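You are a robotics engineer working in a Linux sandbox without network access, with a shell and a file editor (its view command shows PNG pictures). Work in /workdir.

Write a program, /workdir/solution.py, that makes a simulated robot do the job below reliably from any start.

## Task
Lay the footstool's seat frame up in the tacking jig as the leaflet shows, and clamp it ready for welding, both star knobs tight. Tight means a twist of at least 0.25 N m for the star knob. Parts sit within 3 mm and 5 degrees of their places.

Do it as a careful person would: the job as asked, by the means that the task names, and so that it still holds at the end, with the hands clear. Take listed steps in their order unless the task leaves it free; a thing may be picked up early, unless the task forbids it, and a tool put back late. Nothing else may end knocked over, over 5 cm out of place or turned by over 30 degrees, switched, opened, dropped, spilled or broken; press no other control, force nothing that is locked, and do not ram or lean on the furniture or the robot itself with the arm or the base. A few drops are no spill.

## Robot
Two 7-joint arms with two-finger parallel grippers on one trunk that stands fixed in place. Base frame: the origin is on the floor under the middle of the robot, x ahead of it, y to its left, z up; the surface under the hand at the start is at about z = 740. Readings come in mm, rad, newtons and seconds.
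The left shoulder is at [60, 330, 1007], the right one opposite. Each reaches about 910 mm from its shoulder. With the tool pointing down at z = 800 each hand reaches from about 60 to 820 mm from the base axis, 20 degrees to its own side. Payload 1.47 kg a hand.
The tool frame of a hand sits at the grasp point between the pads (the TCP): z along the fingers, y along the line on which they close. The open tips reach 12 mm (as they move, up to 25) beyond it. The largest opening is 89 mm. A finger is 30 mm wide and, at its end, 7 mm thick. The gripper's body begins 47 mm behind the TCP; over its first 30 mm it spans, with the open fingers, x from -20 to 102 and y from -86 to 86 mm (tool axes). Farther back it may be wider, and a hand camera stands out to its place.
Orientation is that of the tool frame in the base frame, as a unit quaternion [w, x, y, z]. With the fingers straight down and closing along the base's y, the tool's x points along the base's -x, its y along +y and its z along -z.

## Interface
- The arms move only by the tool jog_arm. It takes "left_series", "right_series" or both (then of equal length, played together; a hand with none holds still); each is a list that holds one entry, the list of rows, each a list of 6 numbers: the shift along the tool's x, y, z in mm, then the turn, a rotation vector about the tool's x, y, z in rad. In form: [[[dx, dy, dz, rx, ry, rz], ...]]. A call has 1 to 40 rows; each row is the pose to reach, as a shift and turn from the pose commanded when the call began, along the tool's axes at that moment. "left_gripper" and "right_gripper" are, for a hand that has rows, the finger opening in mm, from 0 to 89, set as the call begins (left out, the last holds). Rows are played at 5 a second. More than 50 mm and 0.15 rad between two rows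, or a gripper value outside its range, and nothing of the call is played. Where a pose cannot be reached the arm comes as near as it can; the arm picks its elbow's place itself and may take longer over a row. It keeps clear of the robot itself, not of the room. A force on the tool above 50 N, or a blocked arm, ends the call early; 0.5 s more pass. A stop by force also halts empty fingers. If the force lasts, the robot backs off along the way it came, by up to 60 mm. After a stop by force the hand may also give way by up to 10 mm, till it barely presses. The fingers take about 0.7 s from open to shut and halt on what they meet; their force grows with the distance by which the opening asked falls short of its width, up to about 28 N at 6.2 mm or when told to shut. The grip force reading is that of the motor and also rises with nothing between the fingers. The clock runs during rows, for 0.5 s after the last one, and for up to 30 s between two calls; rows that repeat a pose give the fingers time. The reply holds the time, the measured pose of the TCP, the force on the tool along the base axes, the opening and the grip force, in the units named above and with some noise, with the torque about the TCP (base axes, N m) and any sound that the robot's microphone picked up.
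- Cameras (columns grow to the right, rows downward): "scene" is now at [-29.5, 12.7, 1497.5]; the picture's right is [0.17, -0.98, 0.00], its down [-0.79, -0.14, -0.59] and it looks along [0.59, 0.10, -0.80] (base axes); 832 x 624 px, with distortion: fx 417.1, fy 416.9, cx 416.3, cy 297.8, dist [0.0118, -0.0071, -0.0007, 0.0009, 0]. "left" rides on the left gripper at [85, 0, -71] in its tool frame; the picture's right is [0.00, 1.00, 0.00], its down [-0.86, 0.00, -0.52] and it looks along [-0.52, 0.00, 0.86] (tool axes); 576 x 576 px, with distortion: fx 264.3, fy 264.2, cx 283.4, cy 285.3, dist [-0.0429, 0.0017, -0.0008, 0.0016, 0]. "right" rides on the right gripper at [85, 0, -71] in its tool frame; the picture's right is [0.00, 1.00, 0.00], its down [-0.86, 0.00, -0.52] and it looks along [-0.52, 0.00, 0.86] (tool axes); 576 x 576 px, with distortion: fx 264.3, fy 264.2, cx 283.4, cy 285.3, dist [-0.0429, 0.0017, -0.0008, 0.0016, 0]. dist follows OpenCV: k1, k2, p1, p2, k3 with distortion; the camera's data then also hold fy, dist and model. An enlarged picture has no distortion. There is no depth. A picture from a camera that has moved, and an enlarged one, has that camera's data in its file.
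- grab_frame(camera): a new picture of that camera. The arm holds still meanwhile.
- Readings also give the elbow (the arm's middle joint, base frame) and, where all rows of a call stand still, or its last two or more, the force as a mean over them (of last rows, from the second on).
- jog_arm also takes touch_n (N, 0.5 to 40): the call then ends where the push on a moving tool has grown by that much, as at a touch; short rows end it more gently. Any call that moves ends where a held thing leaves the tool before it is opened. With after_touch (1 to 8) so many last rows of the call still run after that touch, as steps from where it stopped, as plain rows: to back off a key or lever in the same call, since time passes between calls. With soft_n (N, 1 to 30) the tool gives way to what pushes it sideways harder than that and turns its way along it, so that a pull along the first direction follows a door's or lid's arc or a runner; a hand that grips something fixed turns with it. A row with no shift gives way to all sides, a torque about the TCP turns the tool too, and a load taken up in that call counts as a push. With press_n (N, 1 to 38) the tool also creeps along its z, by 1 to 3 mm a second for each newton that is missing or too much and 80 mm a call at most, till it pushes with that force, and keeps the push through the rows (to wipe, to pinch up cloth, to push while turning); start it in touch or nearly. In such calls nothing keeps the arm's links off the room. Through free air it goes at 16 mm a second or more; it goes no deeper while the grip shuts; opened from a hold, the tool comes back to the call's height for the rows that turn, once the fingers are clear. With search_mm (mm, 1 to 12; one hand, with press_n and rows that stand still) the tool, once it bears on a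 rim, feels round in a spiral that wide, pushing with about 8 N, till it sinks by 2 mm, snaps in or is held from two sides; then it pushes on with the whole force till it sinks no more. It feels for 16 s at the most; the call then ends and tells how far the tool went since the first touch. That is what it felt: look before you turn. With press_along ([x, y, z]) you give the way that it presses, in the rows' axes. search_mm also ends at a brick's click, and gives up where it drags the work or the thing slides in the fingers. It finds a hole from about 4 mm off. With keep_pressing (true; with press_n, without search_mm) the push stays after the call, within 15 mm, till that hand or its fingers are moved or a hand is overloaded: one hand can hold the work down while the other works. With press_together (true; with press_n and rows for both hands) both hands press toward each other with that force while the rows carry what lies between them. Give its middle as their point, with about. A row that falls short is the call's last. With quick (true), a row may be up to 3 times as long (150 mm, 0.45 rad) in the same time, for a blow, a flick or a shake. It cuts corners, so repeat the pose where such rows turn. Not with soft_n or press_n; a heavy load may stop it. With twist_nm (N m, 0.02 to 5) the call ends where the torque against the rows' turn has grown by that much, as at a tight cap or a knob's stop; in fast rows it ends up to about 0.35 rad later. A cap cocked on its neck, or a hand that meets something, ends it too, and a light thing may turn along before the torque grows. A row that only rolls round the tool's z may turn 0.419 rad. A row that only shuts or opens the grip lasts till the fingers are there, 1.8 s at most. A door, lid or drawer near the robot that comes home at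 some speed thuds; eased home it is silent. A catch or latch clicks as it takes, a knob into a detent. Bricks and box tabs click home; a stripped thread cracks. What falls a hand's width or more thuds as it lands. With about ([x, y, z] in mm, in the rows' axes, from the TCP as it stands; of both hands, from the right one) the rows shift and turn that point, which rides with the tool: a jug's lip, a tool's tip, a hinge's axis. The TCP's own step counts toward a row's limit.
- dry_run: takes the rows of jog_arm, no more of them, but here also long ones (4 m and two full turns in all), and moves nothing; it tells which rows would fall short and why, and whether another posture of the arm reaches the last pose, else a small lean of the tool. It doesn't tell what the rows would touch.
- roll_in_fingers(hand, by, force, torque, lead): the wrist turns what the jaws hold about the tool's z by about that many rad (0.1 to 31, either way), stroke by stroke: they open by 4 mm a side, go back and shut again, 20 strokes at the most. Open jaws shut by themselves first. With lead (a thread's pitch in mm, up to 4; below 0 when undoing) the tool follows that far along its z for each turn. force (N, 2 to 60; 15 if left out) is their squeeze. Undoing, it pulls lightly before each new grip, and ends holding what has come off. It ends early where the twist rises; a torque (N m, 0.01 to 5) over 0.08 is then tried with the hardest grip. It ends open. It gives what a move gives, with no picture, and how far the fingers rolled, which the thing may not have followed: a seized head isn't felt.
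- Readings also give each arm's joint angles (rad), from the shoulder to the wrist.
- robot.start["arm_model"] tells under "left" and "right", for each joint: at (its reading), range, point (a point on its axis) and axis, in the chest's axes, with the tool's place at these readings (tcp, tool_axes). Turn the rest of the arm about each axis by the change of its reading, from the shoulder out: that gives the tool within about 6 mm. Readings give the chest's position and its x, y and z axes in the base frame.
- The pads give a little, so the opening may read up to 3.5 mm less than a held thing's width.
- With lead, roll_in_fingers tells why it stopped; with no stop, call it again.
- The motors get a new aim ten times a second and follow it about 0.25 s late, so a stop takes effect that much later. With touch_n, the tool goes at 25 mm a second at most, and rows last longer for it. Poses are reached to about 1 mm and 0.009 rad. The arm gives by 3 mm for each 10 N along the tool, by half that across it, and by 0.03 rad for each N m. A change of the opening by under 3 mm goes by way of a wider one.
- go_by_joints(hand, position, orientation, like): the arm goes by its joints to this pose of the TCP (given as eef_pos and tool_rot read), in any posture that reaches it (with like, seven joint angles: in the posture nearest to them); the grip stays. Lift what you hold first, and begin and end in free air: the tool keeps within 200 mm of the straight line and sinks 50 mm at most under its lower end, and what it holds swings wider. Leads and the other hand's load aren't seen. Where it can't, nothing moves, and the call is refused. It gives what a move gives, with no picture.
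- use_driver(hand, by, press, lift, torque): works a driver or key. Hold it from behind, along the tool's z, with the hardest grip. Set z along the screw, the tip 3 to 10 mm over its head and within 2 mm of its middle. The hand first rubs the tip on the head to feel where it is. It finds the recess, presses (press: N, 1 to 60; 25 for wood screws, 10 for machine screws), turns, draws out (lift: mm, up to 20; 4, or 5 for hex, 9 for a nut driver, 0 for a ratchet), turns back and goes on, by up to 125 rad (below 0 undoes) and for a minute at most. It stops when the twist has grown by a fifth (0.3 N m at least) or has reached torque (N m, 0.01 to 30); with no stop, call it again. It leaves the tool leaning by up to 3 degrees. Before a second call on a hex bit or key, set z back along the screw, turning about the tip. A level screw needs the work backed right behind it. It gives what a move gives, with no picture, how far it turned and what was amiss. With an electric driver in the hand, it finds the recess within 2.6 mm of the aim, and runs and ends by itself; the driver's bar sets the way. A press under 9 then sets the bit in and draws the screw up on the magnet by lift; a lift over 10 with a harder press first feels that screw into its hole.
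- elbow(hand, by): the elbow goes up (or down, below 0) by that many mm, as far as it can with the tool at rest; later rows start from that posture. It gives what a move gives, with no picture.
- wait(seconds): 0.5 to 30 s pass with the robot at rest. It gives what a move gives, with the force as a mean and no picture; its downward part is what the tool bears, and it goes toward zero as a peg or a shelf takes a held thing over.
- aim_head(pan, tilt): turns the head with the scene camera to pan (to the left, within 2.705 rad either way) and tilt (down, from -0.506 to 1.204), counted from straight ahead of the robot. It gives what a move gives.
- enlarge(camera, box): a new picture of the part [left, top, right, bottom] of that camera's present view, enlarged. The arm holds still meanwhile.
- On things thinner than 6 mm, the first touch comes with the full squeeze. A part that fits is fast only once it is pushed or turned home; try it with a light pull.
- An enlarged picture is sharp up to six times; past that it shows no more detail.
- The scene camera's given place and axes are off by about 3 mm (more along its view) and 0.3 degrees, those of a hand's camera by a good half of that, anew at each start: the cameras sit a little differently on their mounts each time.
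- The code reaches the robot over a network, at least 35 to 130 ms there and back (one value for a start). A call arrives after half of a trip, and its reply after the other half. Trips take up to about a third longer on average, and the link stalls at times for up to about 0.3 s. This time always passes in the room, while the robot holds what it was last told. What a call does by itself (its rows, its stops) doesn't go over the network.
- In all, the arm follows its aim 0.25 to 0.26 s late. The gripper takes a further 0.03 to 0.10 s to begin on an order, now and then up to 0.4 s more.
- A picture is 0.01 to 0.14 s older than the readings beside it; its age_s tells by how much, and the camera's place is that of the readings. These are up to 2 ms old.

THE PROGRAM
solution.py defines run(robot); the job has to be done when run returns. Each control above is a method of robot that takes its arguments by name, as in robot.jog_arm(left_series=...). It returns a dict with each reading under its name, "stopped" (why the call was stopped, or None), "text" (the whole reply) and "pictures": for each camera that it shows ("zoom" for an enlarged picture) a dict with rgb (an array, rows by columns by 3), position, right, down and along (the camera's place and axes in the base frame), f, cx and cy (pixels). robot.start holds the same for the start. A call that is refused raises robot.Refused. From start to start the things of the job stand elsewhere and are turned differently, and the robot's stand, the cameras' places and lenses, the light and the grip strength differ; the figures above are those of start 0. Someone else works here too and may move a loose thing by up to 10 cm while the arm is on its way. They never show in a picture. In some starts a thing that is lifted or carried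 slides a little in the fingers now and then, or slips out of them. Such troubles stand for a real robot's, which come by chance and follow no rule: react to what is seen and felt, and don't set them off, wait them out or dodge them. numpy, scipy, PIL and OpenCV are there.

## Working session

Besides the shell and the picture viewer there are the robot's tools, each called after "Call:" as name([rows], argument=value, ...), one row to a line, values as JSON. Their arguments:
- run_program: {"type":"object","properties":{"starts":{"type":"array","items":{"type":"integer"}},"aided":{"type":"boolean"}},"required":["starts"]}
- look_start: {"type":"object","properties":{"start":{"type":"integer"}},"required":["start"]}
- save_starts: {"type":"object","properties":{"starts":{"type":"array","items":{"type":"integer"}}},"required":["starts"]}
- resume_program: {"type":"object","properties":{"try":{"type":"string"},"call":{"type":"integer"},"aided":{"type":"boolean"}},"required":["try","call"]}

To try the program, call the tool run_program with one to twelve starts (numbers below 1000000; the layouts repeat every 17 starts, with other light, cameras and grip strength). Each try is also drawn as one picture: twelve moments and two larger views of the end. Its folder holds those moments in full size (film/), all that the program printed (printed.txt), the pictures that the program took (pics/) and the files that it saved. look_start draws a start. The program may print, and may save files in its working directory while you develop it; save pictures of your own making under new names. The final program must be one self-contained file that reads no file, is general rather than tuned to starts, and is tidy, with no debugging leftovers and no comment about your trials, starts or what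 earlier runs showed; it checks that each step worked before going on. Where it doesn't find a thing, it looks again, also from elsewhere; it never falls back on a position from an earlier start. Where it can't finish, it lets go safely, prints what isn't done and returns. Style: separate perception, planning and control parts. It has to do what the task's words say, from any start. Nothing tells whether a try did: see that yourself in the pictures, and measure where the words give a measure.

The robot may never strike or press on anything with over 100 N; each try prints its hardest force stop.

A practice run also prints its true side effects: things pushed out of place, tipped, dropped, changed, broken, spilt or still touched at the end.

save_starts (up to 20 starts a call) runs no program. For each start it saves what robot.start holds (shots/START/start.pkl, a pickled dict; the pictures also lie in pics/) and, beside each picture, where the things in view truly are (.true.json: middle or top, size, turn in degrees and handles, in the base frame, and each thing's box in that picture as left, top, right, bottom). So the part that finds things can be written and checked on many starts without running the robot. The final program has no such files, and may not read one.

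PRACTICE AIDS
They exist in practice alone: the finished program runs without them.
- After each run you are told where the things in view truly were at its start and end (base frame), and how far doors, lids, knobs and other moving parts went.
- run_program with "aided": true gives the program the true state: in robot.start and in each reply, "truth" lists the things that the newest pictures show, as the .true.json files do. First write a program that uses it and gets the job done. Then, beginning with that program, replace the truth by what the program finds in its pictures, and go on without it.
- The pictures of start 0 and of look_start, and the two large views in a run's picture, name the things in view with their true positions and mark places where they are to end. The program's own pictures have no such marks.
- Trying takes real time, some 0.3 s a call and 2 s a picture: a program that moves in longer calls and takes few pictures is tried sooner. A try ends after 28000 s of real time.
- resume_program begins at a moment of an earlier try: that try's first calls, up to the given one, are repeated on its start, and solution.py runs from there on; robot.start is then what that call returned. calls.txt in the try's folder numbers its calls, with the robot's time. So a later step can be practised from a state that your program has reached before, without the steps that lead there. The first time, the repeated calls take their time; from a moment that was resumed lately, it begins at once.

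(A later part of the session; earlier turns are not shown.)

```bash
cd /workdir/dev; cat src/00_head.py src/10_models.py
```

```text
"""Lay the footstool's seat frame up in the tacking jig and clamp it.

The leaflet's order is kept: stop pins, long tubes, short tubes, thin tubes,
leg sockets, clamp bars, star knobs.  The file has five parts: models (shapes
of the parts, the jig and the robot), perception, planning, control and the job.
Lengths are in mm, angles in rad; a pose is a 4 x 4 matrix in the base frame.
"""
import functools
import itertools
from dataclasses import dataclass, replace

import cv2
import numpy as np
from scipy.optimize import least_squares, linear_sum_assignment
from scipy.spatial import ConvexHull
from scipy.spatial.transform import Rotation

# =============================================================================
# Geometry
# =============================================================================

X, Y, Z = np.eye(3)


def unit(v):
    return v / np.maximum(np.linalg.norm(v, axis=-1, keepdims=True), 1e-9)


def wrap(angle):
    return (angle + np.pi) % (2 * np.pi) - np.pi


def shift(vector):
    """The pose (or stack of poses) that shifts by a vector."""
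    vector = np.asarray(vector, float)
    pose = np.tile(np.eye(4), vector.shape[:-1] + (1, 1))
    pose[..., :3, 3] = vector
    return pose


def turn(vector):
    """The pose (or stack of poses) that turns by a rotation vector."""
    vector = np.asarray(vector, float)
    pose = np.tile(np.eye(4), vector.shape[:-1] + (1, 1))
    matrices = Rotation.from_rotvec(vector.reshape(-1, 3)).as_matrix()
    pose[..., :3, :3] = matrices.reshape(vector.shape[:-1] + (3, 3))
    return pose


def spin(axis, angles):
    """Turns about one axis by one angle or by many."""
    return turn(np.multiply.outer(angles, axis))


def inverse(pose):
    return np.linalg.inv(pose)


def carry(pose, points):
    """Points given in the frame of a pose (or of each of a stack), in the outer frame."""
    moved = np.asarray(points, float) @ np.swapaxes(pose[..., :3, :3], -1, -2)
    return moved + (pose[..., None, :3, 3] if pose.ndim > 2 else pose[:3, 3])


def rotation_vector(pose):
    return Rotation.from_matrix(pose[..., :3, :3]).as_rotvec()


def heading(vector):
    return np.arctan2(vector[..., 1], vector[..., 0])


def angle_between(a, b):
    return np.arccos(np.clip(np.sum(unit(a) * unit(b), axis=-1), -1, 1))


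def box_corners(low, high):
    return np.array(list(itertools.product(*zip(low, high))), float)


def circle(radius, z=0.0, count=24):
    angles = np.linspace(0, 2 * np.pi, count, endpoint=False)
    return np.c_[radius * np.cos(angles), radius * np.sin(angles), np.full(count, z)]


def lathe(*profile, count=24):
    """The corners of a solid of revolution, from (radius, height) pairs."""
    return np.vstack([circle(radius, z, count) for radius, z in profile])


def skin(solids, spacing):
    """Points spread over the faces of convex solids."""
    points = list(solids)
    for corners in solids:
        for triangle in corners[ConvexHull(corners).simplices]:
            count = int(np.linalg.norm(triangle - np.roll(triangle, 1, 0), axis=1).max() * 2 / spacing) + 1
            a, b = np.triu_indices(count + 1)
            points.append(np.c_[a, b - a, count - b] @ triangle / count)
    points = np.vstack(points)
    return points[np.unique(np.round(points / spacing), axis=0, return_index=True)[1]]


def mirrored(x, y):
    return [(sx * x, sy * y) for sx in (-1, 1) for sy in (-1, 1)]


# =============================================================================
# Models
# =============================================================================
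# The jig's frame lies in the middle of the plate's top, with y along its long side.

BENCH_Z = 740.0
BOARD_Z = 750.0
PLATE_Z = 766.0
PLATE = np.array([115.0, 160.0, 16.0])      # half depth, half length, thickness
HOLES = np.array([(x, y, 0.0) for x, y in mirrored(97.5, 110)])
RING_RADIUS = 9.4
PEGS = mirrored(57, 107)
STUDS = [(0, -78), (0, 78)]
STUD_TOP = 46.0
STOP_HEIGHT = 10.0
STOPS = [(sorted((sx * x0, sx * x1)), sorted((sy * y0, sy * y1)))
         for x0, x1, y0, y1 in [(44, 60, 8, 16), (44, 60, 29, 37), (44, 60, 53, 61),
                                (57.5, 69.5, 62, 86), (68, 92, 140.5, 152.5),
                                (26, 44, 140.5, 152.5), (26, 40, 109, 119.5)]
         for sx, sy in mirrored(1, 1)]

# Solids are convex, and given by their corners.  The plate and a pin rack sit on one board.
PLATE_SOLID = box_corners(-PLATE, PLATE * (1, 1, 0))
STOP_SOLIDS = [box_corners((xs[0], ys[0], 0), (xs[1], ys[1], STOP_HEIGHT)) for xs, ys in STOPS]
BOARD_SOLID = box_corners((-200, -430, -26), (130, 430, -16))
RACK_SOLID = box_corners((-174, 371, -16), (4, 399, -4))
JIG_SOLIDS = [BOARD_SOLID, RACK_SOLID, PLATE_SOLID, *STOP_SOLIDS,
              *[lathe((10.4, 0), (10.4, 12), (7.5, 17)) + (x, y, 0) for x, y in PEGS],
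              *[lathe((4, 0), (4, STUD_TOP), count=12) + (x, y, 0) for x, y in STUDS]]

UPRIGHT, LYING = np.eye(4), turn(np.pi / 2 * Y)


@dataclass(frozen=True, eq=False)
class Kind:
    """A kind of part.  Its frame lies in its middle, z up as it sits in the jig, x along a rod."""
    name: str
    pieces: list        # (solid, colour); the first piece is the one to grip
    width: float        # across the jaws
    places: list        # its poses in the jig's frame
    repeats: int        # how often its shape repeats round z
    reversible: bool    # whether it may go in upside down
    face: tuple = None  # (solid, colour) to look for, where the sides mirror what is round them

    @property
    def is_rod(self):
        return self.repeats == 2

    @property
    def looks(self):
        return [self.face] if self.face else self.pieces

    @property
    def corners(self):
        return np.vstack([solid for solid, _ in self.pieces])

    @property
    def half(self):
        return self.corners.max(0)


def rod(name, size, chamfer, colour, places, yaw=0.0, face=None):
    halves = np.array(size) / 2 - chamfer * np.array([Y, Z])
    solid = np.unique(np.vstack([box_corners(-half, half) for half in halves]), axis=0)
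    return Kind(name, [(solid, colour)], size[1],
                [shift(place) @ turn(yaw * Z) for place in places], 2, True, face)


def star(*profile):
    """A five-lobed solid of revolution, with a flank toward +x."""
    corners = lathe(*profile, count=40)
    corners[:, :2] -= 1.5 * np.cos(5 * heading(corners))[:, None] * unit(corners[:, :2])
    return corners


PIN = Kind("stop pin", [(lathe((7, -14), (7, 18.5), (4.75, 22)), "blue"),
                        (lathe((2.5, -22), (4, -19.5), (4, -14), count=16), "steel")],
           14.0, [shift(hole + 14 * Z) for hole in HOLES], 24, False)
LONG_TUBE = rod("long tube", (280, 20, 20), 1.4, "dark", [(-80, 0, 10), (80, 0, 10)], np.pi / 2)
SHORT_TUBE = rod("short tube", (139, 20, 20), 1.4, "dark", [(0, -130, 10), (0, 130, 10)])
THIN_TUBE = rod("thin tube", (139, 15, 15), 1.2, "steel", [(0, y, 7.5) for y in (-45, 0, 45)],
                face=(box_corners((-69.5, -6.7, 6.9), (69.5, 6.7, 7.1)), "steel"))
SOCKET = Kind("leg socket", [(lathe((12.5, -21), (12.5, 21)), "dark")],
              25.0, [shift((x, y, 21)) for x, y in PEGS], 24, True)
BAR = rod("clamp bar", (184, 20, 12), 0.0, "red", [(x, y, 26) for x, y in STUDS])
KNOB = Kind("star knob", [(star((16.5, -3), (18.5, -1), (18.5, 13), (16.5, 15)), "dark"),
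                          (lathe((8.75, -15), (8.75, -3)), "brass")],
            37.8, [shift((x, y, 47)) for x, y in STUDS], 5, False)
LEAFLET_ORDER = (PIN, LONG_TUBE, SHORT_TUBE, THIN_TUBE, SOCKET, BAR, KNOB)
THREAD_PITCH = 1.25


@dataclass(eq=False)
class Part:
    kind: Kind
    pose: np.ndarray
    match: float = 0.0      # how well the pictures bore it out, from 0 to 1
    place: int = None       # which of its kind's places it sits in

    @property
    def middle(self):
        return self.pose[:3, 3]

    @property
    def solids(self):
        return [carry(self.pose, solid) for solid, _ in self.kind.pieces]

    @property
    def is_lying(self):
        return abs(self.pose[2, 2]) < 0.7


# The robot.  A tool pose with no lean and no yaw has its camera toward +x.
SIDES = {"left": 1, "right": -1}
SHOULDERS = {side: np.array([60.0, 330.0 * sign, 1007.0]) for side, sign in SIDES.items()}
DOWNWARD = np.diag([1.0, -1.0, -1.0, 1.0])
HAND_CAMERA = shift((85, 0, -71)) @ turn(-0.5434 * Y) @ turn(np.pi / 2 * Z)
MAX_OPENING = 89.0
PAD_HALF_WIDTH = 16.0


def tip_reach(opening):
    """How far the fingertips stand beyond the TCP; they swing on links."""
    return -28.4 + np.sqrt(53.6 ** 2 - (opening / 2 - 9.5) ** 2)


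def finger_solids(opening):
    """Pad, bracket and links of both fingers as convex solids in the tool frame."""
    inner, tip = opening / 2, tip_reach(opening)

    def slab(half_width, *outline):
        return np.array([(x, inner + y, tip + z) for x in (-half_width, half_width)
                         for y, z in outline], float)

    finger = [slab(PAD_HALF_WIDTH, (0, 0), (6.5, 0), (6.5, -41), (0, -41)),
              slab(8.5, (6, -6), (12.5, -7), (12.5, -45), (6, -45)),
              slab(14, (2, -40), (15, -40), (15, -72), (2, -72)),
              slab(9, (12, -44), (28, -56), (49, -68), (44, -85), (12, -72))]
    return finger + [solid * (1, -1, 1) for solid in finger]


HAND_SOLIDS = [
    np.vstack([box_corners((-21, -53, -46), (32, 53, -46)),
               box_corners((-38, -53, -150), (38, 53, -150))]),     # body
    lathe((55, -150), (55, -290), count=12),                        # flange and wrist
    box_corners((-58, -30, -122), (-30, 30, -82)),                  # box on its back
    np.array([(x, y, z) for y in (-14, 14)
              for x, z in ((73, -78), (95, -65), (111, -86), (87, -101))], float),   # camera
    np.array([(x, y, z) for y in (-7, 7)
              for x, z in ((30, -135), (30, -120), (85, -88), (85, -102))], float)]  # its stalk
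```

```bash
cd /workdir/dev; cat src/20_views.py src/25_terrain.py
```

```text
# =============================================================================
# Perception: cameras and calibration
# =============================================================================

def given_camera_pose(picture):
    pose = shift(picture["position"])
    axes = np.column_stack([picture["right"], picture["down"], picture["along"]])
    pose[:3, :3] = Rotation.from_matrix(axes).as_matrix()
    return pose


class Camera:
    """What has been learnt about one camera: the errors of its given pose, and its colour cast."""

    def __init__(self):
        self.base_error = np.zeros(6)       # shift and turn along the base axes
        self.mount_error = np.zeros(6)      # shift and turn along its own axes
        self.gains = np.ones(3, np.float32)

    def true_pose(self, given):
        pose = turn(-self.base_error[3:]) @ given
        pose[:3, 3] = given[:3, 3] - self.base_error[:3]
        return pose @ shift(self.mount_error[:3]) @ turn(self.mount_error[3:])


class View:
    """An undistorted picture with its camera, and the robot's solids that may hide things."""

    def __init__(self, picture, camera, tool=None, blockers=()):
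        self.rgb = np.asarray(picture["rgb"])
        self.focal = float(picture["f"])
        self.centre = np.array([picture["cx"], picture["cy"]]) - 0.5     # pixels count from their middles
        self.given = given_camera_pose(picture)
        self.camera = camera
        self.tool = tool
        self.blockers = list(blockers)
        self.size = np.array(self.rgb.shape[1::-1])
        self.refresh()

    def refresh(self):
        """Take up the camera's calibration as it now stands."""
        self.pose = self.camera.true_pose(self.given)
        self.eye = self.pose[:3, 3]
        self._cache = {}

    def project(self, points):
        local = (np.asarray(points, float) - self.eye) @ self.pose[:3, :3]
        return local[..., :2] / np.maximum(local[..., 2:], 1.0) * self.focal + self.centre

    def on_plane(self, pixels, z):
        flat = (np.asarray(pixels, float) - self.centre) / self.focal
        rays = np.concatenate([flat, np.ones_like(flat[..., :1])], -1) @ self.pose[:3, :3].T
        return self.eye + rays * (z - self.eye[2]) / np.minimum(rays[..., 2:], -1e-3)

    def pixels_per_mm(self, point):
        return self.focal / max((point - self.eye) @ self.pose[:3, 2], 1.0)

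    def cached(self, name, make):
        if name not in self._cache:
            self._cache[name] = make()
        return self._cache[name]

    @property
    def colour(self):
        """The picture with the camera's colour cast taken out."""
        return self.cached("colour", lambda: self.rgb.astype(np.float32) * self.camera.gains)

    @property
    def free(self):
        """1 where the robot is not in the way."""
        return self.cached("free", lambda: 1 - self.silhouette(self.blockers, 2))

    @property
    def smooth(self):
        return self.cached("smooth", lambda: cv2.GaussianBlur(self.colour, (0, 0), 0.9))

    def likeness(self, colour):
        """How much each pixel looks like one of the named colours, from 0 to 1."""
        return self.cached("likeness", lambda: sort_colours(self.smooth))[colour]

    def silhouette(self, solids, margin=0):
        """The pixels that convex solids cover, widened by a margin in pixels."""
        mask = np.zeros(self.rgb.shape[:2], np.uint8)
        for corners in solids:
            depth = (corners - self.eye) @ self.pose[:3, 2]
            if depth.max() > 10 and (depth.min() > 10 or len(corners := self._clip(corners, depth))):
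                outline = cv2.convexHull(np.clip(self.project(corners), -3e4, 3e4).astype(np.float32))
                cv2.fillConvexPoly(mask, np.round(outline * 8).astype(np.int32), 1, shift=3)
        return grow(mask, margin)

    @staticmethod
    def _clip(corners, depth, near=10.0):
        """Cut off what lies behind the lens."""
        ahead, behind = corners[depth > near], corners[depth <= near]
        a, b = depth[depth > near][:, None, None], depth[depth <= near][None, :, None]
        cuts = ahead[:, None] + (behind[None] - ahead[:, None]) * (a - near) / (a - b)
        return np.vstack([ahead, cuts.reshape(-1, 3)])

    def sample(self, image, points, outside=0):
        """An image's values where a 2-D grid of points appears."""
        return sample(image, self.project(points), outside)

    def level(self, image, grid, z):
        """An image as it would be if all that it shows lay flat on a grid at height z."""
        plane = np.column_stack([grid.step * Y, grid.step * X, np.r_[grid.low, z] - self.eye])
        lens = np.array([[self.focal, 0, self.centre[0]], [0, self.focal, self.centre[1]], [0, 0, 1]])
        return cv2.warpPerspective(image, lens @ self.pose[:3, :3].T @ plane, grid.shape[::-1],
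                                   flags=cv2.INTER_LINEAR | cv2.WARP_INVERSE_MAP)


def sample(image, pixels, outside=0):
    pixels = np.clip(pixels, -1e4, 1e4).astype(np.float32)
    return cv2.remap(image, pixels[..., 0], pixels[..., 1], cv2.INTER_LINEAR,
                     borderMode=cv2.BORDER_CONSTANT, borderValue=(outside,) * 4)


def disc(radius):
    span = np.arange(-int(radius), int(radius) + 1)
    return (np.hypot(*np.meshgrid(span, span)) <= radius + 0.3).astype(np.uint8)


def grow(image, radius):
    return cv2.dilate(image, disc(radius)) if radius >= 1 else image


class Grid:
    """A level raster; rows run along the base's x and columns along its y."""

    def __init__(self, low, high, step):
        self.low, self.step = np.array(low[:2], float), step
        self.shape = tuple(np.round((np.array(high[:2]) - self.low) / step).astype(int) + 1)

    def points(self, z):
        cells = np.moveaxis(np.indices(self.shape), 0, -1)
        return np.dstack([self.low + cells * self.step, np.broadcast_to(z, self.shape)])

    def cells(self, points):
        return (np.asarray(points)[..., :2] - self.low) / self.step

    def place(self, cell):
        return self.low + np.asarray(cell) * self.step

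    def footprint(self, corners):
        """The cells under a convex solid."""
        mask = np.zeros(self.shape, np.uint8)
        outline = cv2.convexHull(self.cells(corners)[:, ::-1].astype(np.float32))
        return cv2.fillConvexPoly(mask, np.round(outline * 8).astype(np.int32), 1, shift=3)


def ramp(values, low, high):
    return np.clip((values - low) / (high - low), 0, 1).astype(np.float32)


def tints(colour):
    """Warmth (red against blue) and greenness of each pixel, whatever its brightness."""
    red, green, blue = np.moveaxis(np.log(colour + 8), -1, 0)
    return red - blue, green - (red + blue) / 2


def sort_colours(colour):
    warmth, greenness = tints(colour)
    value = colour.mean(-1)
    neutral = ramp(np.abs(warmth - 0.05), 0.33, 0.22) * ramp(greenness, 0.08, 0.03)
    unlike_floor = ramp(greenness + value / 1000, 0.065, 0.03)
    return {"blue": ramp(-warmth, 0.25, 0.55),
            "red": ramp(-greenness, 0.12, 0.28) * ramp(warmth, 0.2, 0.45),
            "dark": neutral * ramp(value + 500 * greenness, 125, 85) * (0.75 + 0.25 * unlike_floor),
            "steel": neutral * ramp(greenness, -0.06, -0.03)
            * (0.6 * ramp(value, 50, 105) + 0.4 * ramp(value, 105, 220)),
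            "brass": ramp(warmth, 0.3, 0.7) * ramp(greenness, -0.1, 0),
            "wood": ramp(warmth, 0.22, 0.34) * ramp(greenness, -0.06, -0.01),
            "green": ramp(greenness, 0.04, 0.09) * ramp(warmth, 0.4, 0.25),
            "white": ramp(value, 130, 150)}


def find_jig(view):
    """The jig's pose to a few mm, from its pattern of yellow stops on grey; or None."""
    grid = Grid((150, -600), (1050, 600), 3.0)
    colour = view.level(view.colour, grid, PLATE_Z + STOP_HEIGHT / 2)
    warmth = tints(colour)[0]
    yellow = ramp(warmth, 0.3, 0.8)
    grey = ramp(-np.abs(warmth), -0.35, -0.2) * ramp(colour.mean(-1), 35, 60)
    patch = Grid((-210, -210), (210, 210), grid.step)
    best = (0.0, None)
    for yaw in np.radians(np.arange(-90, 90, 3)):
        turned = turn(yaw * Z)
        on_stops = sum(patch.footprint(carry(turned, stop)) for stop in STOP_SOLIDS).clip(0, 1)
        between = patch.footprint(carry(turned, PLATE_SOLID)) * (1 - grow(on_stops, 2))
        score = (mean_under(yellow, on_stops) - mean_under(yellow, between)) \
            * mean_under(grey, between)
        cell = np.unravel_index(score.argmax(), score.shape)
        if score[cell] > best[0]:
            best = (score[cell], shift((*grid.place(cell), PLATE_Z)) @ turned)
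    return best[1] if best[0] > 0.25 else None


def mean_under(image, stencil):
    """The image's mean under a stencil, for every place of the stencil's middle."""
    kernel = stencil.astype(np.float32) / max(stencil.sum(), 1)
    return cv2.filter2D(image, -1, kernel, borderType=cv2.BORDER_CONSTANT)


def find_ring(view, near):
    """The pixel at the middle of the blue ring round a hole that lies near a point; or None."""
    grid = Grid(near - 24, near + 24, 0.2)
    points = grid.points(near[2])
    blueness = cv2.GaussianBlur(-tints(view.sample(view.colour, points))[0], (0, 0), 1.5)
    plain, blue = np.median(blueness), np.percentile(blueness, 96)
    if blue - plain < 0.3:
        return None
    mask = (blueness > (plain + blue) / 2) & (view.sample(view.free, points) > 0)
    outlines = cv2.findContours(mask.astype(np.uint8), cv2.RETR_EXTERNAL, cv2.CHAIN_APPROX_NONE)[0]
    if not outlines:
        return None
    rim = grid.place(max(outlines, key=len)[:, 0, ::-1]) - near[:2]
    middle = np.linalg.lstsq(np.c_[2 * rim, np.ones(len(rim))], (rim ** 2).sum(1), rcond=None)[0][:2]
    radii = np.linalg.norm(rim - middle, axis=1)
    if radii.std() > 0.3 or abs(radii.mean() - RING_RADIUS) > 1.0:
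        return None
    return view.project(near + (*middle, 0))


def balance_colours(camera, views, jig):
    """Set a camera's gains so that the bare middle of the steel plate comes out grey."""
    patch = carry(jig, Grid((-20, -50), (20, 50), 2.0).points(0.0))
    seen = [view.sample(view.rgb, patch)[view.sample(view.free, patch) > 0] for view in views]
    grey = np.median(np.vstack(seen), axis=0)
    camera.gains = (grey.mean() / grey).astype(np.float32)


def fit_base_error(camera, views):
    """Find the part of a hand camera's error that stays put in the base frame as the hand turns."""
    def misfit(x):
        camera.base_error = x[:6]
        mount = HAND_CAMERA @ shift(x[6:9]) @ turn(x[9:])
        gaps = np.array([inverse(view.tool @ mount) @ camera.true_pose(view.given) for view in views])
        return np.r_[gaps[:, :3, 3].ravel() / 0.15, rotation_vector(gaps).ravel() / 0.0008,
                     x / np.tile(np.repeat((2.0, 0.004), 3), 2)]

    camera.base_error = least_squares(misfit, np.zeros(12), x_scale="jac").x[:6]


def calibrate(views, jig):
    """Fit the jig's pose and the cameras' mounts to the rings that the views show.

    Returns the jig's pose and the misfit in mm; None for a camera that saw too few rings.
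    """
    cameras = list({id(view.camera): view.camera for view in views}.values())
    sightings = [(view, hole, pixel) for view in views for hole in HOLES
                 if (pixel := find_ring(view, carry(jig, hole))) is not None]
    if any(sum(view.camera is camera for view, _, _ in sightings) < 3 for camera in cameras):
        return None
    spread = np.concatenate([np.repeat((2.0, 0.004), 3) * (1 if any(
        view.camera is camera and view.tool is not None for view in views) else 2)
        for camera in cameras])

    def apply(x):
        for camera, error in zip(cameras, x[4:].reshape(-1, 6)):
            camera.mount_error = error
        for view in views:
            view.refresh()
        return shift(x[:3]) @ jig @ turn(x[3] * Z)

    def misfit(x):
        pose = apply(x)
        errors = [(view.project(carry(pose, hole)) - pixel) / view.pixels_per_mm(carry(pose, hole))
                  for view, hole, pixel in sightings]
        return np.r_[np.ravel(errors) / 0.2, x[4:] / spread, x[2] / 1.0]

    fit = least_squares(misfit, np.zeros(4 + len(spread)), x_scale="jac", loss="soft_l1", f_scale=2)
    return apply(fit.x), 0.2 * np.std(fit.fun[:2 * len(sightings)])



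# =============================================================================
# Perception: the lie of the land
# =============================================================================

class Terrain:
    """A map of heights over the bench in 1 mm cells; all below a height counts as solid."""

    def __init__(self, grid, heights):
        self.grid, self.heights = grid, heights
        self._widened = {0: heights}

    def with_solids(self, solids):
        heights = self.heights.copy()
        for corners in solids:
            cells = self.grid.cells(corners)
            low = np.clip(cells.min(0).astype(int) - 1, 0, None)
            window = heights[low[0]:max(int(cells[:, 0].max()) + 2, 0),
                             low[1]:max(int(cells[:, 1].max()) + 2, 0)]
            if window.size:
                patch = Grid(self.grid.place(low), self.grid.place(low + window.shape - 1), self.grid.step)
                np.maximum(window, patch.footprint(corners) * np.float32(corners[:, 2].max()), out=window)
        return Terrain(self.grid, heights)

    def with_parts(self, parts):
        return self.with_solids([solid for part in parts for solid in part.solids])

    def at(self, points, margin=0):
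        """The greatest height within a margin of each point."""
        if margin not in self._widened:
            coarse = 1 if margin < 8 else 3
            pooled = cv2.dilate(self.heights, np.ones((coarse, coarse), np.uint8))
            pooled = grow(pooled[coarse // 2::coarse, coarse // 2::coarse], margin / coarse)
            self._widened[margin] = np.pad(pooled.repeat(coarse, 0).repeat(coarse, 1), (0, 3), "edge")
        cells = np.clip(self.grid.cells(points) + 0.5, 0, np.subtract(self.grid.shape, 1)).astype(np.int32)
        return self._widened[margin][cells[..., 0], cells[..., 1]]

    def hides(self, points, eye):
        """Which points cannot be seen from an eye."""
        steps = np.array([4, 7, 11, 16, 22, 30, 40, 55])[:, None]
        rays = points[:, None] + unit(eye - points)[:, None] * steps
        return (rays[..., 2] < self.at(rays) - 0.5).any(1)


def work_area(jig, step):
    return Grid(jig[:3, 3] - (360, 660, 0), jig[:3, 3] + (400, 660, 0), step)


def find_bench(views, jig):
    """The bench's top as a thin solid: the rectangle round the green that all views agree on."""
    grid = work_area(jig, 2.0)
    green = (colour_slice(views, grid, BENCH_Z, "green") > 0.5).astype(np.uint8)
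    green = cv2.morphologyEx(green, cv2.MORPH_OPEN, disc(3)) | grid.footprint(carry(jig, BOARD_SOLID))
    labels = cv2.connectedComponents(grow(green, 4))[1]
    green &= labels == labels[tuple(grid.cells(jig[:3, 3]).astype(int))]
    corners = cv2.boxPoints(cv2.minAreaRect(grid.place(np.argwhere(green)).astype(np.float32)))
    return np.c_[corners, np.full(4, BENCH_Z)]


def strange_pixels(view, jig, bench, parts):
    """Masks of what a view shows that is neither bench, board nor floor, and of where it can tell."""
    board, *fixtures = (carry(jig, solid) for solid in JIG_SOLIDS)
    plain = (view.likeness("green") > 0.4) \
        | (view.likeness("wood") > 0.4) & (view.silhouette([board], 2) > 0) \
        | (view.likeness("white") < 0.5) & (view.silhouette([bench - (bench - bench.mean(0)) / 80]) == 0)
    known = view.silhouette(fixtures + [solid for part in parts for solid in part.solids],
                            2.5 * view.pixels_per_mm(jig[:3, 3]))
    telling = view.free * (1 - known)
    strange = cv2.morphologyEx((~plain).astype(np.uint8), cv2.MORPH_CLOSE, disc(2))
    return strange * telling, telling


def find_clutter(views, jig, bench, parts):
    """The heights of all else that stands on the bench, carved out of the room by the views."""
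    grid = work_area(jig, 4.0)
    masks = [strange_pixels(view, jig, bench, parts) for view in views]
    heights, stands = np.zeros(grid.shape, np.float32), np.zeros(grid.shape, np.uint8)
    for z in BENCH_Z + np.arange(16, 180, 12):
        strange, telling = (sum(view.level(mask[index], grid, z) for view, mask in zip(views, masks))
                            for index in (0, 1))
        filled = ((strange >= 0.8 * telling) & (strange >= 2)).astype(np.uint8)
        filled = cv2.morphologyEx(filled, cv2.MORPH_OPEN, disc(1))
        filled = cv2.morphologyEx(filled, cv2.MORPH_CLOSE, disc(4))
        heights[filled > 0] = z + 10
        stands |= filled * (z < BENCH_Z + 45)
    heights[heights > BENCH_Z + 175] = BENCH_Z + 400
    heights = grow(heights * stands * grid.footprint(bench), 1)
    fine = work_area(jig, 1.0)
    return cv2.resize(heights, None, fx=4, fy=4, interpolation=cv2.INTER_NEAREST)[
        2:fine.shape[0] + 2, 2:fine.shape[1] + 2]
```

```bash
cd /workdir/dev; cat src/30_parts.py src/40_kin.py
```

```text
# =============================================================================
# Perception: parts
# =============================================================================

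GOOD_MATCH = 0.65
CONTRASTS = np.array([[0.33, 0.33, 0.33], [1.0, 0, -1.0], [-1.6, 3.2, -1.6]], np.float32)


def outline(view, part, spacing):
    """Points along a part's outline in a view: where they are, outward normals, and their piece."""
    hulls, found = [], []
    for index, (solid, _) in enumerate(part.kind.looks):
        solid = carry(part.pose, solid)
        pixels = view.project(solid)
        first = cv2.convexHull(pixels.astype(np.float32), returnPoints=False)[:, 0]
        second = np.roll(first, -1)
        sides = pixels[second] - pixels[first]
        lengths = np.linalg.norm(sides, axis=1)
        ends = np.cumsum(lengths)
        along = np.arange(spacing / 2, ends[-1], spacing)
        side = np.searchsorted(ends, along)
        share = ((ends[side] - along) / lengths[side])[:, None]
        normals = unit(sides)[:, ::-1] * (1, -1)
        hulls.append((normals, np.sum(normals * pixels[first], axis=1)))
        found.append((share * solid[first[side]] + (1 - share) * solid[second[side]],
                      normals[side], np.full(len(side), index)))
    points, normals, pieces = map(np.concatenate, zip(*found))
    pixels, keep = view.project(points), np.ones(len(points), bool)
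    for index, (faces, offsets) in enumerate(hulls):
        keep &= (pieces == index) | ((pixels @ faces.T - offsets).max(1) > 1.5)
    return points[keep], normals[keep], pieces[keep]


@dataclass
class Edges:
    """The edges that one view shows near a part's outline."""
    points: np.ndarray      # on the model
    planes: np.ndarray      # normals of the planes through the eye and the outline
    gaps: np.ndarray        # from the model out to the edge, in mm
    strength: np.ndarray    # how much they look like the part's edges
    hollow: np.ndarray      # where the part's colour is missing inside the outline
    noise: float            # in mm


def find_edges(view, part, reach, terrain=None):
    """Look across the outline, so many mm each way, for where the part's colour ends; or None."""
    scale = view.pixels_per_mm(part.middle)
    corners = view.project(carry(part.pose, part.kind.corners))
    if (not 0.3 < scale < 25 or np.ptp(corners, axis=0).max() > 2e4
            or (corners.max(0) < 0).any() or (corners.min(0) > view.size).any()):
        return None
    points, normals, pieces = outline(view, part, max(2.0, (2.5 if part.kind.is_rod else 1.2) * scale))
    if not len(points):
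        return None
    stride = max(0.5, reach * scale / 24)
    margin = int(np.ceil(max(2.0, 0.7 * scale) / stride))
    count = int(np.ceil(max(reach * scale, 1.5) / stride))
    offsets = np.arange(-count - margin, count + margin + 1) * stride
    pixels = view.project(points)[:, None] + normals[:, None] * offsets[:, None]
    free = sample(view.free, pixels) > 0
    seen = free[:, count:count + 2 * margin + 1].all(1)
    if terrain is not None:
        seen &= ~terrain.hides(points, view.eye)
    if seen.sum() < 3:
        return None
    points, normals, pieces, pixels, free = (a[seen] for a in (points, normals, pieces, pixels, free))
    colours = sample(view.smooth, pixels) @ CONTRASTS.T
    like = np.choose(pieces[:, None], [sample(view.likeness(colour), pixels)
                                       for _, colour in part.kind.looks])
    inner, outer = slice(0, -2 * margin), slice(2 * margin, None)
    slope = np.linalg.norm(np.gradient(colours, axis=1), axis=2)[:, margin:-margin] / stride
    contrast = np.linalg.norm(colours[:, outer] - colours[:, inner], axis=2) \
        / (colours[:, outer, 0] + colours[:, inner, 0] + 20)
    fitness = np.clip(0.1 + like[:, inner] - 0.75 * like[:, outer], 0, 1) * ramp(contrast, 0, 0.25)
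    score = np.sqrt(slope) * fitness * (free[:, inner] & free[:, outer])
    score *= 1 - 0.3 * np.linspace(-1, 1, score.shape[1]) ** 2
    rows, best = np.arange(len(points)), score.argmax(1).clip(1, score.shape[1] - 2)
    before, top, after = (slope[rows, best + step] for step in (-1, 0, 1))
    nudge = np.clip((after - before) / 2 / np.maximum(2 * top - before - after, 1e-3), -1, 1)
    local = (points - view.eye) @ view.pose[:3, :3]
    planes = np.c_[normals, -np.sum(normals * local[:, :2], axis=1) / local[:, 2]]
    gaps = (best + nudge - count) * stride * local[:, 2] / view.focal / np.linalg.norm(planes, axis=1)
    return Edges(points, unit(planes) @ view.pose[:3, :3].T, gaps, ramp(fitness[rows, best], 0.05, 0.4),
                 (like[:, :count + margin].max(1) < 0.15) & (pieces == 0),
                 0.15 + 0.4 / scale + (0.25 if view.tool is None else 0))


def fit_part(part, views, slack, reaches, axes=UPRIGHT, terrain=None):
    """The part moved so that its outlines lie on the edges in the views.

    slack tells how freely it may shift along and turn about the given axes.
    """
    basis = np.kron(np.eye(2), axes[:3, :3]) * np.asarray(slack, float)
    state, fitted = np.zeros(6), replace(part)
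    for reach in reaches:
        found = [edges for view in views if (edges := find_edges(view, fitted, reach, terrain))]
        if not found:
            return replace(part, match=0.0)
        points, planes, gaps, strength = (np.concatenate([getattr(edges, name) for edges in found])
                                          for name in ("points", "planes", "gaps", "strength"))
        noise = np.concatenate([np.full(len(edges.gaps), edges.noise) for edges in found])
        slopes = np.c_[planes, np.cross(points - fitted.middle, planes)] @ basis
        step = np.zeros(6)
        for tolerance in (reach, reach / 2, reach / 4, reach / 6):
            weights = strength / (4 * noise ** 2) \
                / (1 + ((gaps - slopes @ step) / (tolerance + noise)) ** 2) ** 2
            step = np.linalg.solve(slopes.T * weights @ slopes + np.eye(6),
                                   slopes.T @ (weights * gaps) - state)
        state += step
        move = basis @ state
        fitted.pose = shift(part.middle + move[:3]) @ turn(move[3:]) @ shift(-part.middle) @ part.pose
    fitted.match = rate_match(fitted, found, gaps - slopes @ step)
    return fitted


def rate_match(part, found, misfits):
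    """How well the edges bear a part out.  Of many views, the worst is taken to be blocked."""
    votes = [edges.strength * ramp(np.abs(misfit) - edges.noise, 1.3, 0.4) - 1.5 * edges.hollow
             for edges, misfit in zip(found, np.split(misfits, np.cumsum([len(e.gaps) for e in found])))]
    order = np.argsort([vote.mean() for vote in votes])[len(found) > 2:]
    votes = np.concatenate([votes[index] for index in order])
    ends = np.abs(np.vstack([found[index].planes for index in order]) @ part.pose[:3, 0]) > 0.3
    if part.kind.is_rod and ends.any():
        return float(0.6 * votes.mean() + 0.4 * votes[ends].mean())
    return float(votes.mean())


def colour_slice(views, grid, z, colour):
    """Where on a level all views agree that they see a colour."""
    seen = [view.level(view.free, grid, z) for view in views]
    votes = sum(view.level(view.likeness(colour), grid, z) * mask for view, mask in zip(views, seen))
    count = sum(seen)
    return (votes / np.maximum(count, 1)).astype(np.float32) ** 2 * (count >= min(2, len(views)))


def guess_parts(kind, attitude, views, grid, floor_z, allowed, count):
    """Rough poses of parts of one kind that rest in some attitude on a level."""
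    solid, colour = kind.looks[0]
    z = floor_z - carry(attitude, kind.corners)[:, 2].min()
    evidence = colour_slice(views, grid, z + carry(attitude, solid)[:, 2].mean(), colour)
    if (evidence * allowed).max() < 0.3:
        return []
    radius = grid.step * np.ceil((np.linalg.norm(kind.half) + 12) / grid.step)
    patch = Grid((-radius, -radius), (radius, radius), grid.step)
    if kind.is_rod:
        yaws = np.arange(0, np.pi, 8 / kind.half[0])
    else:
        yaws = np.arange(0, np.pi, np.pi / 12) if attitude is LYING else np.zeros(1)
    centred = carry(attitude, solid) - carry(attitude, solid.mean(0))
    best, best_yaw = np.zeros(grid.shape, np.float32), np.zeros(grid.shape)
    for yaw in yaws:
        inside = patch.footprint(carry(turn(yaw * Z), centred))
        around = grow(inside, 10 / grid.step) - grow(inside, 3 / grid.step)
        score = cv2.filter2D(evidence, -1, inside / inside.sum() - around / around.sum(),
                             borderType=cv2.BORDER_CONSTANT) * allowed
        best_yaw[score > best] = yaw
        best = np.maximum(best, score)
    guesses = []
    while len(guesses) < count and best.max() > 0.2:
        cell = np.unravel_index(best.argmax(), best.shape)
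        middle = np.r_[grid.place(cell), z]
        if attitude is LYING:
            turns = [0] if kind.reversible else [0, np.pi]
        else:
            turns = np.arange(3) * 2 * np.pi / 15 if kind is KNOB else [0]
        poses = [turn((best_yaw[cell] + extra) * Z) @ attitude for extra in turns]
        guesses.append([Part(kind, shift(middle - carry(pose, solid.mean(0)) * (1, 1, 0)) @ pose)
                        for pose in poses])
        best[grow(grid.footprint(guesses[-1][0].solids[0]), 4 / grid.step) > 0] = 0
    return guesses


def level_axes(part):
    """Upright axes with y across the part."""
    return turn((heading(part.pose[:3, 1]) - np.pi / 2) * Z)


def settle(part, views, terrain):
    """Fit a part that lies about: flat on a surface if that suits the views, else aslant."""
    axes = level_axes(part)
    yaw = 1e-3 if part.kind.repeats > 5 and not part.is_lying else 0.2
    flat = fit_part(part, views, (5, 5, 0.05, 1e-3, 1e-3, yaw), (6, 4, 2.5, 1.5), axes, terrain)
    if 0.2 < flat.match < 0.93 and (part.kind.is_rod or part.is_lying):
        aslant = fit_part(flat, views, (5, 5, 4, 1e-3, 0.1, yaw), (6, 4, 3, 2, 1.5), axes, terrain)
        if aslant.match > flat.match + 0.06:
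            return aslant
    return flat


def overlap(a, b):
    """Whether two parts would take up the same room."""
    inner = [carry(part.pose, 0.8 * part.kind.pieces[0][0]) for part in (a, b)]
    if inner[0][:, 2].min() > inner[1][:, 2].max() or inner[1][:, 2].min() > inner[0][:, 2].max():
        return False
    hulls = [cv2.convexHull(points[:, :2].astype(np.float32)) for points in inner]
    return cv2.intersectConvexConvex(*hulls)[0] > 0


def find_parts(wanted, views, terrain, grid, known=()):
    """Search a grid for loose parts; wanted tells how many of each kind at the most."""
    ground = terrain.at(grid.points(0.0))
    vacant = np.ones(grid.shape, np.uint8)
    found = [];allc=[]
    for kind in sorted(wanted, key=lambda kind: -kind.half[0]):
        for part in [*known, *found]:
            vacant &= 1 - grid.footprint(part.solids[0])
        candidates = []
        for floor_z in (BENCH_Z, BOARD_Z, PLATE_Z):
            allowed = vacant * grow((np.abs(ground - floor_z) < 3).astype(np.uint8), 8 / grid.step)
            for attitude in (UPRIGHT,) if kind.is_rod else (UPRIGHT, LYING):
                for variants in guess_parts(kind, attitude, views, grid, floor_z, allowed, wanted[kind] + 3):
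                    candidates.append(max((settle(guess, views, terrain) for guess in variants),
                                          key=lambda part: part.match))
        allc+=candidates
        for part in sorted(candidates, key=lambda part: -part.match):
            if (part.match > GOOD_MATCH and not any(overlap(part, other) for other in [*known, *found])
                    and sum(other.kind is kind for other in found) < wanted[kind]):
                found.append(part)
    return found, allc

# =============================================================================
# Planning: the arms' reach
# =============================================================================

UPPER_ARM, FOREARM = np.hypot(52.5, 293.0), np.hypot(77.5, 342.5)
FOREARM_BEND = np.arctan2(77.5, 342.5)
UPPER_ARM_BEND = np.arctan2(52.5, 293.0)
WRIST_OFFSET, WRIST_TO_TCP = 76.0, 246.8


def solve_arm(side, tools):
    """Joint angles with the elbow up for a stack of tool poses; also the wrists and forearms."""
    axis = tools[:, :3, 2]
    flange = tools[:, :3, 3] - WRIST_TO_TCP * axis - SHOULDERS[side]
    forward = unit(flange)
    for _ in range(10):
        wrist = flange - WRIST_OFFSET * unit(forward - axis * np.sum(forward * axis, -1, keepdims=True))
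        distance = np.linalg.norm(wrist, axis=-1)
        span = np.clip(distance, 100, UPPER_ARM + FOREARM - 1e-6)
        pan, rise = heading(wrist), np.arcsin(wrist[:, 2] / distance)
        lower = rise - FOREARM_BEND - np.arccos(
            (FOREARM ** 2 + span ** 2 - UPPER_ARM ** 2) / (2 * FOREARM * span))
        forward = np.c_[np.cos(pan) * np.cos(lower), np.sin(pan) * np.cos(lower), np.sin(lower)]
    upper = rise + UPPER_ARM_BEND + np.arccos(
        (UPPER_ARM ** 2 + span ** 2 - FOREARM ** 2) / (2 * UPPER_ARM * span))
    across = np.c_[-np.sin(pan), np.cos(pan), np.zeros_like(pan)]
    forearm = np.stack([np.cross(across, forward), across, forward], axis=1)
    hand = forearm @ tools[:, :3, :3] * (-1, -1, 1)
    flip = -SIDES[side]
    joints = np.c_[flip * pan, np.pi / 2 - upper, np.zeros_like(pan), upper - lower,
                   flip * np.arctan2(hand[:, 1, 2], hand[:, 0, 2]),
                   np.arccos(np.clip(hand[:, 2, 2], -1, 1)),
                   flip * np.arctan2(hand[:, 2, 1], -hand[:, 2, 0])]
    return joints, wrist + SHOULDERS[side], forward


def strain(side, tools):
    """How awkward each tool pose is for an arm: 0 when easy, infinite when out of reach."""
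    joints, wrists, _ = solve_arm(side, tools.reshape(-1, 4, 4))
    distance = np.linalg.norm(wrists - SHOULDERS[side], axis=1)
    zones = ((distance, 605, 641), (-distance, -270, -200), (joints[:, 3], 2.75, 3.05),
             (np.abs(joints[:, 4]), 1.6, 2.5), (-joints[:, 5], -0.55, -0.28),
             (joints[:, 5], 2.3, 2.7), (np.abs(joints[:, 6]), 2.0, 2.8), (joints[:, 0], 1.2, 1.6))
    cost = np.zeros(len(joints))
    for value, easy, limit in zones:
        excess = np.maximum(value - easy, 0) / (limit - easy)
        cost += np.where(excess > 1, np.inf, excess ** 2)
    return cost.reshape(tools.shape[:-2])


def lean_and_yaw(side, tool):
    """Split a tool's orientation into a lean from the vertical and a yaw that the wrist can wind to."""
    axis = tool[:3, 2]
    lean = unit(np.cross(-Z, axis)) * angle_between(-Z, axis)
    outward = heading(tool[:3, 3] - WRIST_TO_TCP * axis - SHOULDERS[side])
    return lean, outward + wrap(heading((turn(-lean) @ tool)[:3, 0]) - outward)


def glide(side, start, end, step):
    """Tool poses from start (left out) to end, no more than a step apart, easing in and out."""
    (lean0, yaw0), (lean1, yaw1) = lean_and_yaw(side, start), lean_and_yaw(side, end)
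    travel = end[:3, 3] - start[:3, 3]
    turning = np.linalg.norm(lean1 - lean0) + abs(yaw1 - yaw0)
    count = max(1, int(np.ceil(max(np.linalg.norm(travel) / step, turning / 0.14))))
    speeds = np.ones(count) if count < 3 else np.r_[0.5, np.ones(count - 1), 0.5]
    share = np.cumsum(speeds)[:, None] / speeds.sum()
    return shift(start[:3, 3] + share * travel) @ turn(lean0 + share * (lean1 - lean0)) \
        @ spin(Z, yaw0 + share[:, 0] * (yaw1 - yaw0)) @ DOWNWARD


def viewing_poses(target, yaws, tilts, distances, raises=(0.25,)):
    """Tool poses whose camera sees a target at some distance, a little above the picture's middle."""
    yaw, tilt, distance, up = np.array(list(itertools.product(yaws, tilts, distances, raises))).T
    sight = np.c_[np.zeros_like(up), -np.sin(up), np.cos(up)] * distance[:, None]
    tools = spin(Z, yaw) @ DOWNWARD @ spin(Y, tilt)
    tools[:, :3, 3] = target - (tools @ HAND_CAMERA @ shift(sight))[:, :3, 3]
    return tools


def overview_pose(side, target, yaw, tilt, distance):
    """A reachable pose, high over the bench, that comes near the wished view of a target; or None."""
    yaws, tilts = yaw + np.linspace(-0.6, 0.6, 7), tilt + np.linspace(-0.45, 0.6, 8)
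    tools = viewing_poses(target, yaws, tilts, [distance], (0.1, 0.2, 0.3))
    wish = np.array([abs(a - yaw) + abs(b - tilt) + abs(c - 0.2) for a, b, c in
                     itertools.product(yaws, tilts, (0.1, 0.2, 0.3))])
    cost = wish + 0.5 * strain(side, tools) + np.where(tools[:, 2, 3] < BENCH_Z + 170, np.inf, 0)
    return tools[cost.argmin()] if np.isfinite(cost.min()) else None


def parking_pose(side):
    """Off to the side, where the arm hides nothing on the bench from the head."""
    return shift((250, 620 * SIDES[side], 1020)) @ turn(0.5 * SIDES[side] * Z) @ DOWNWARD
```

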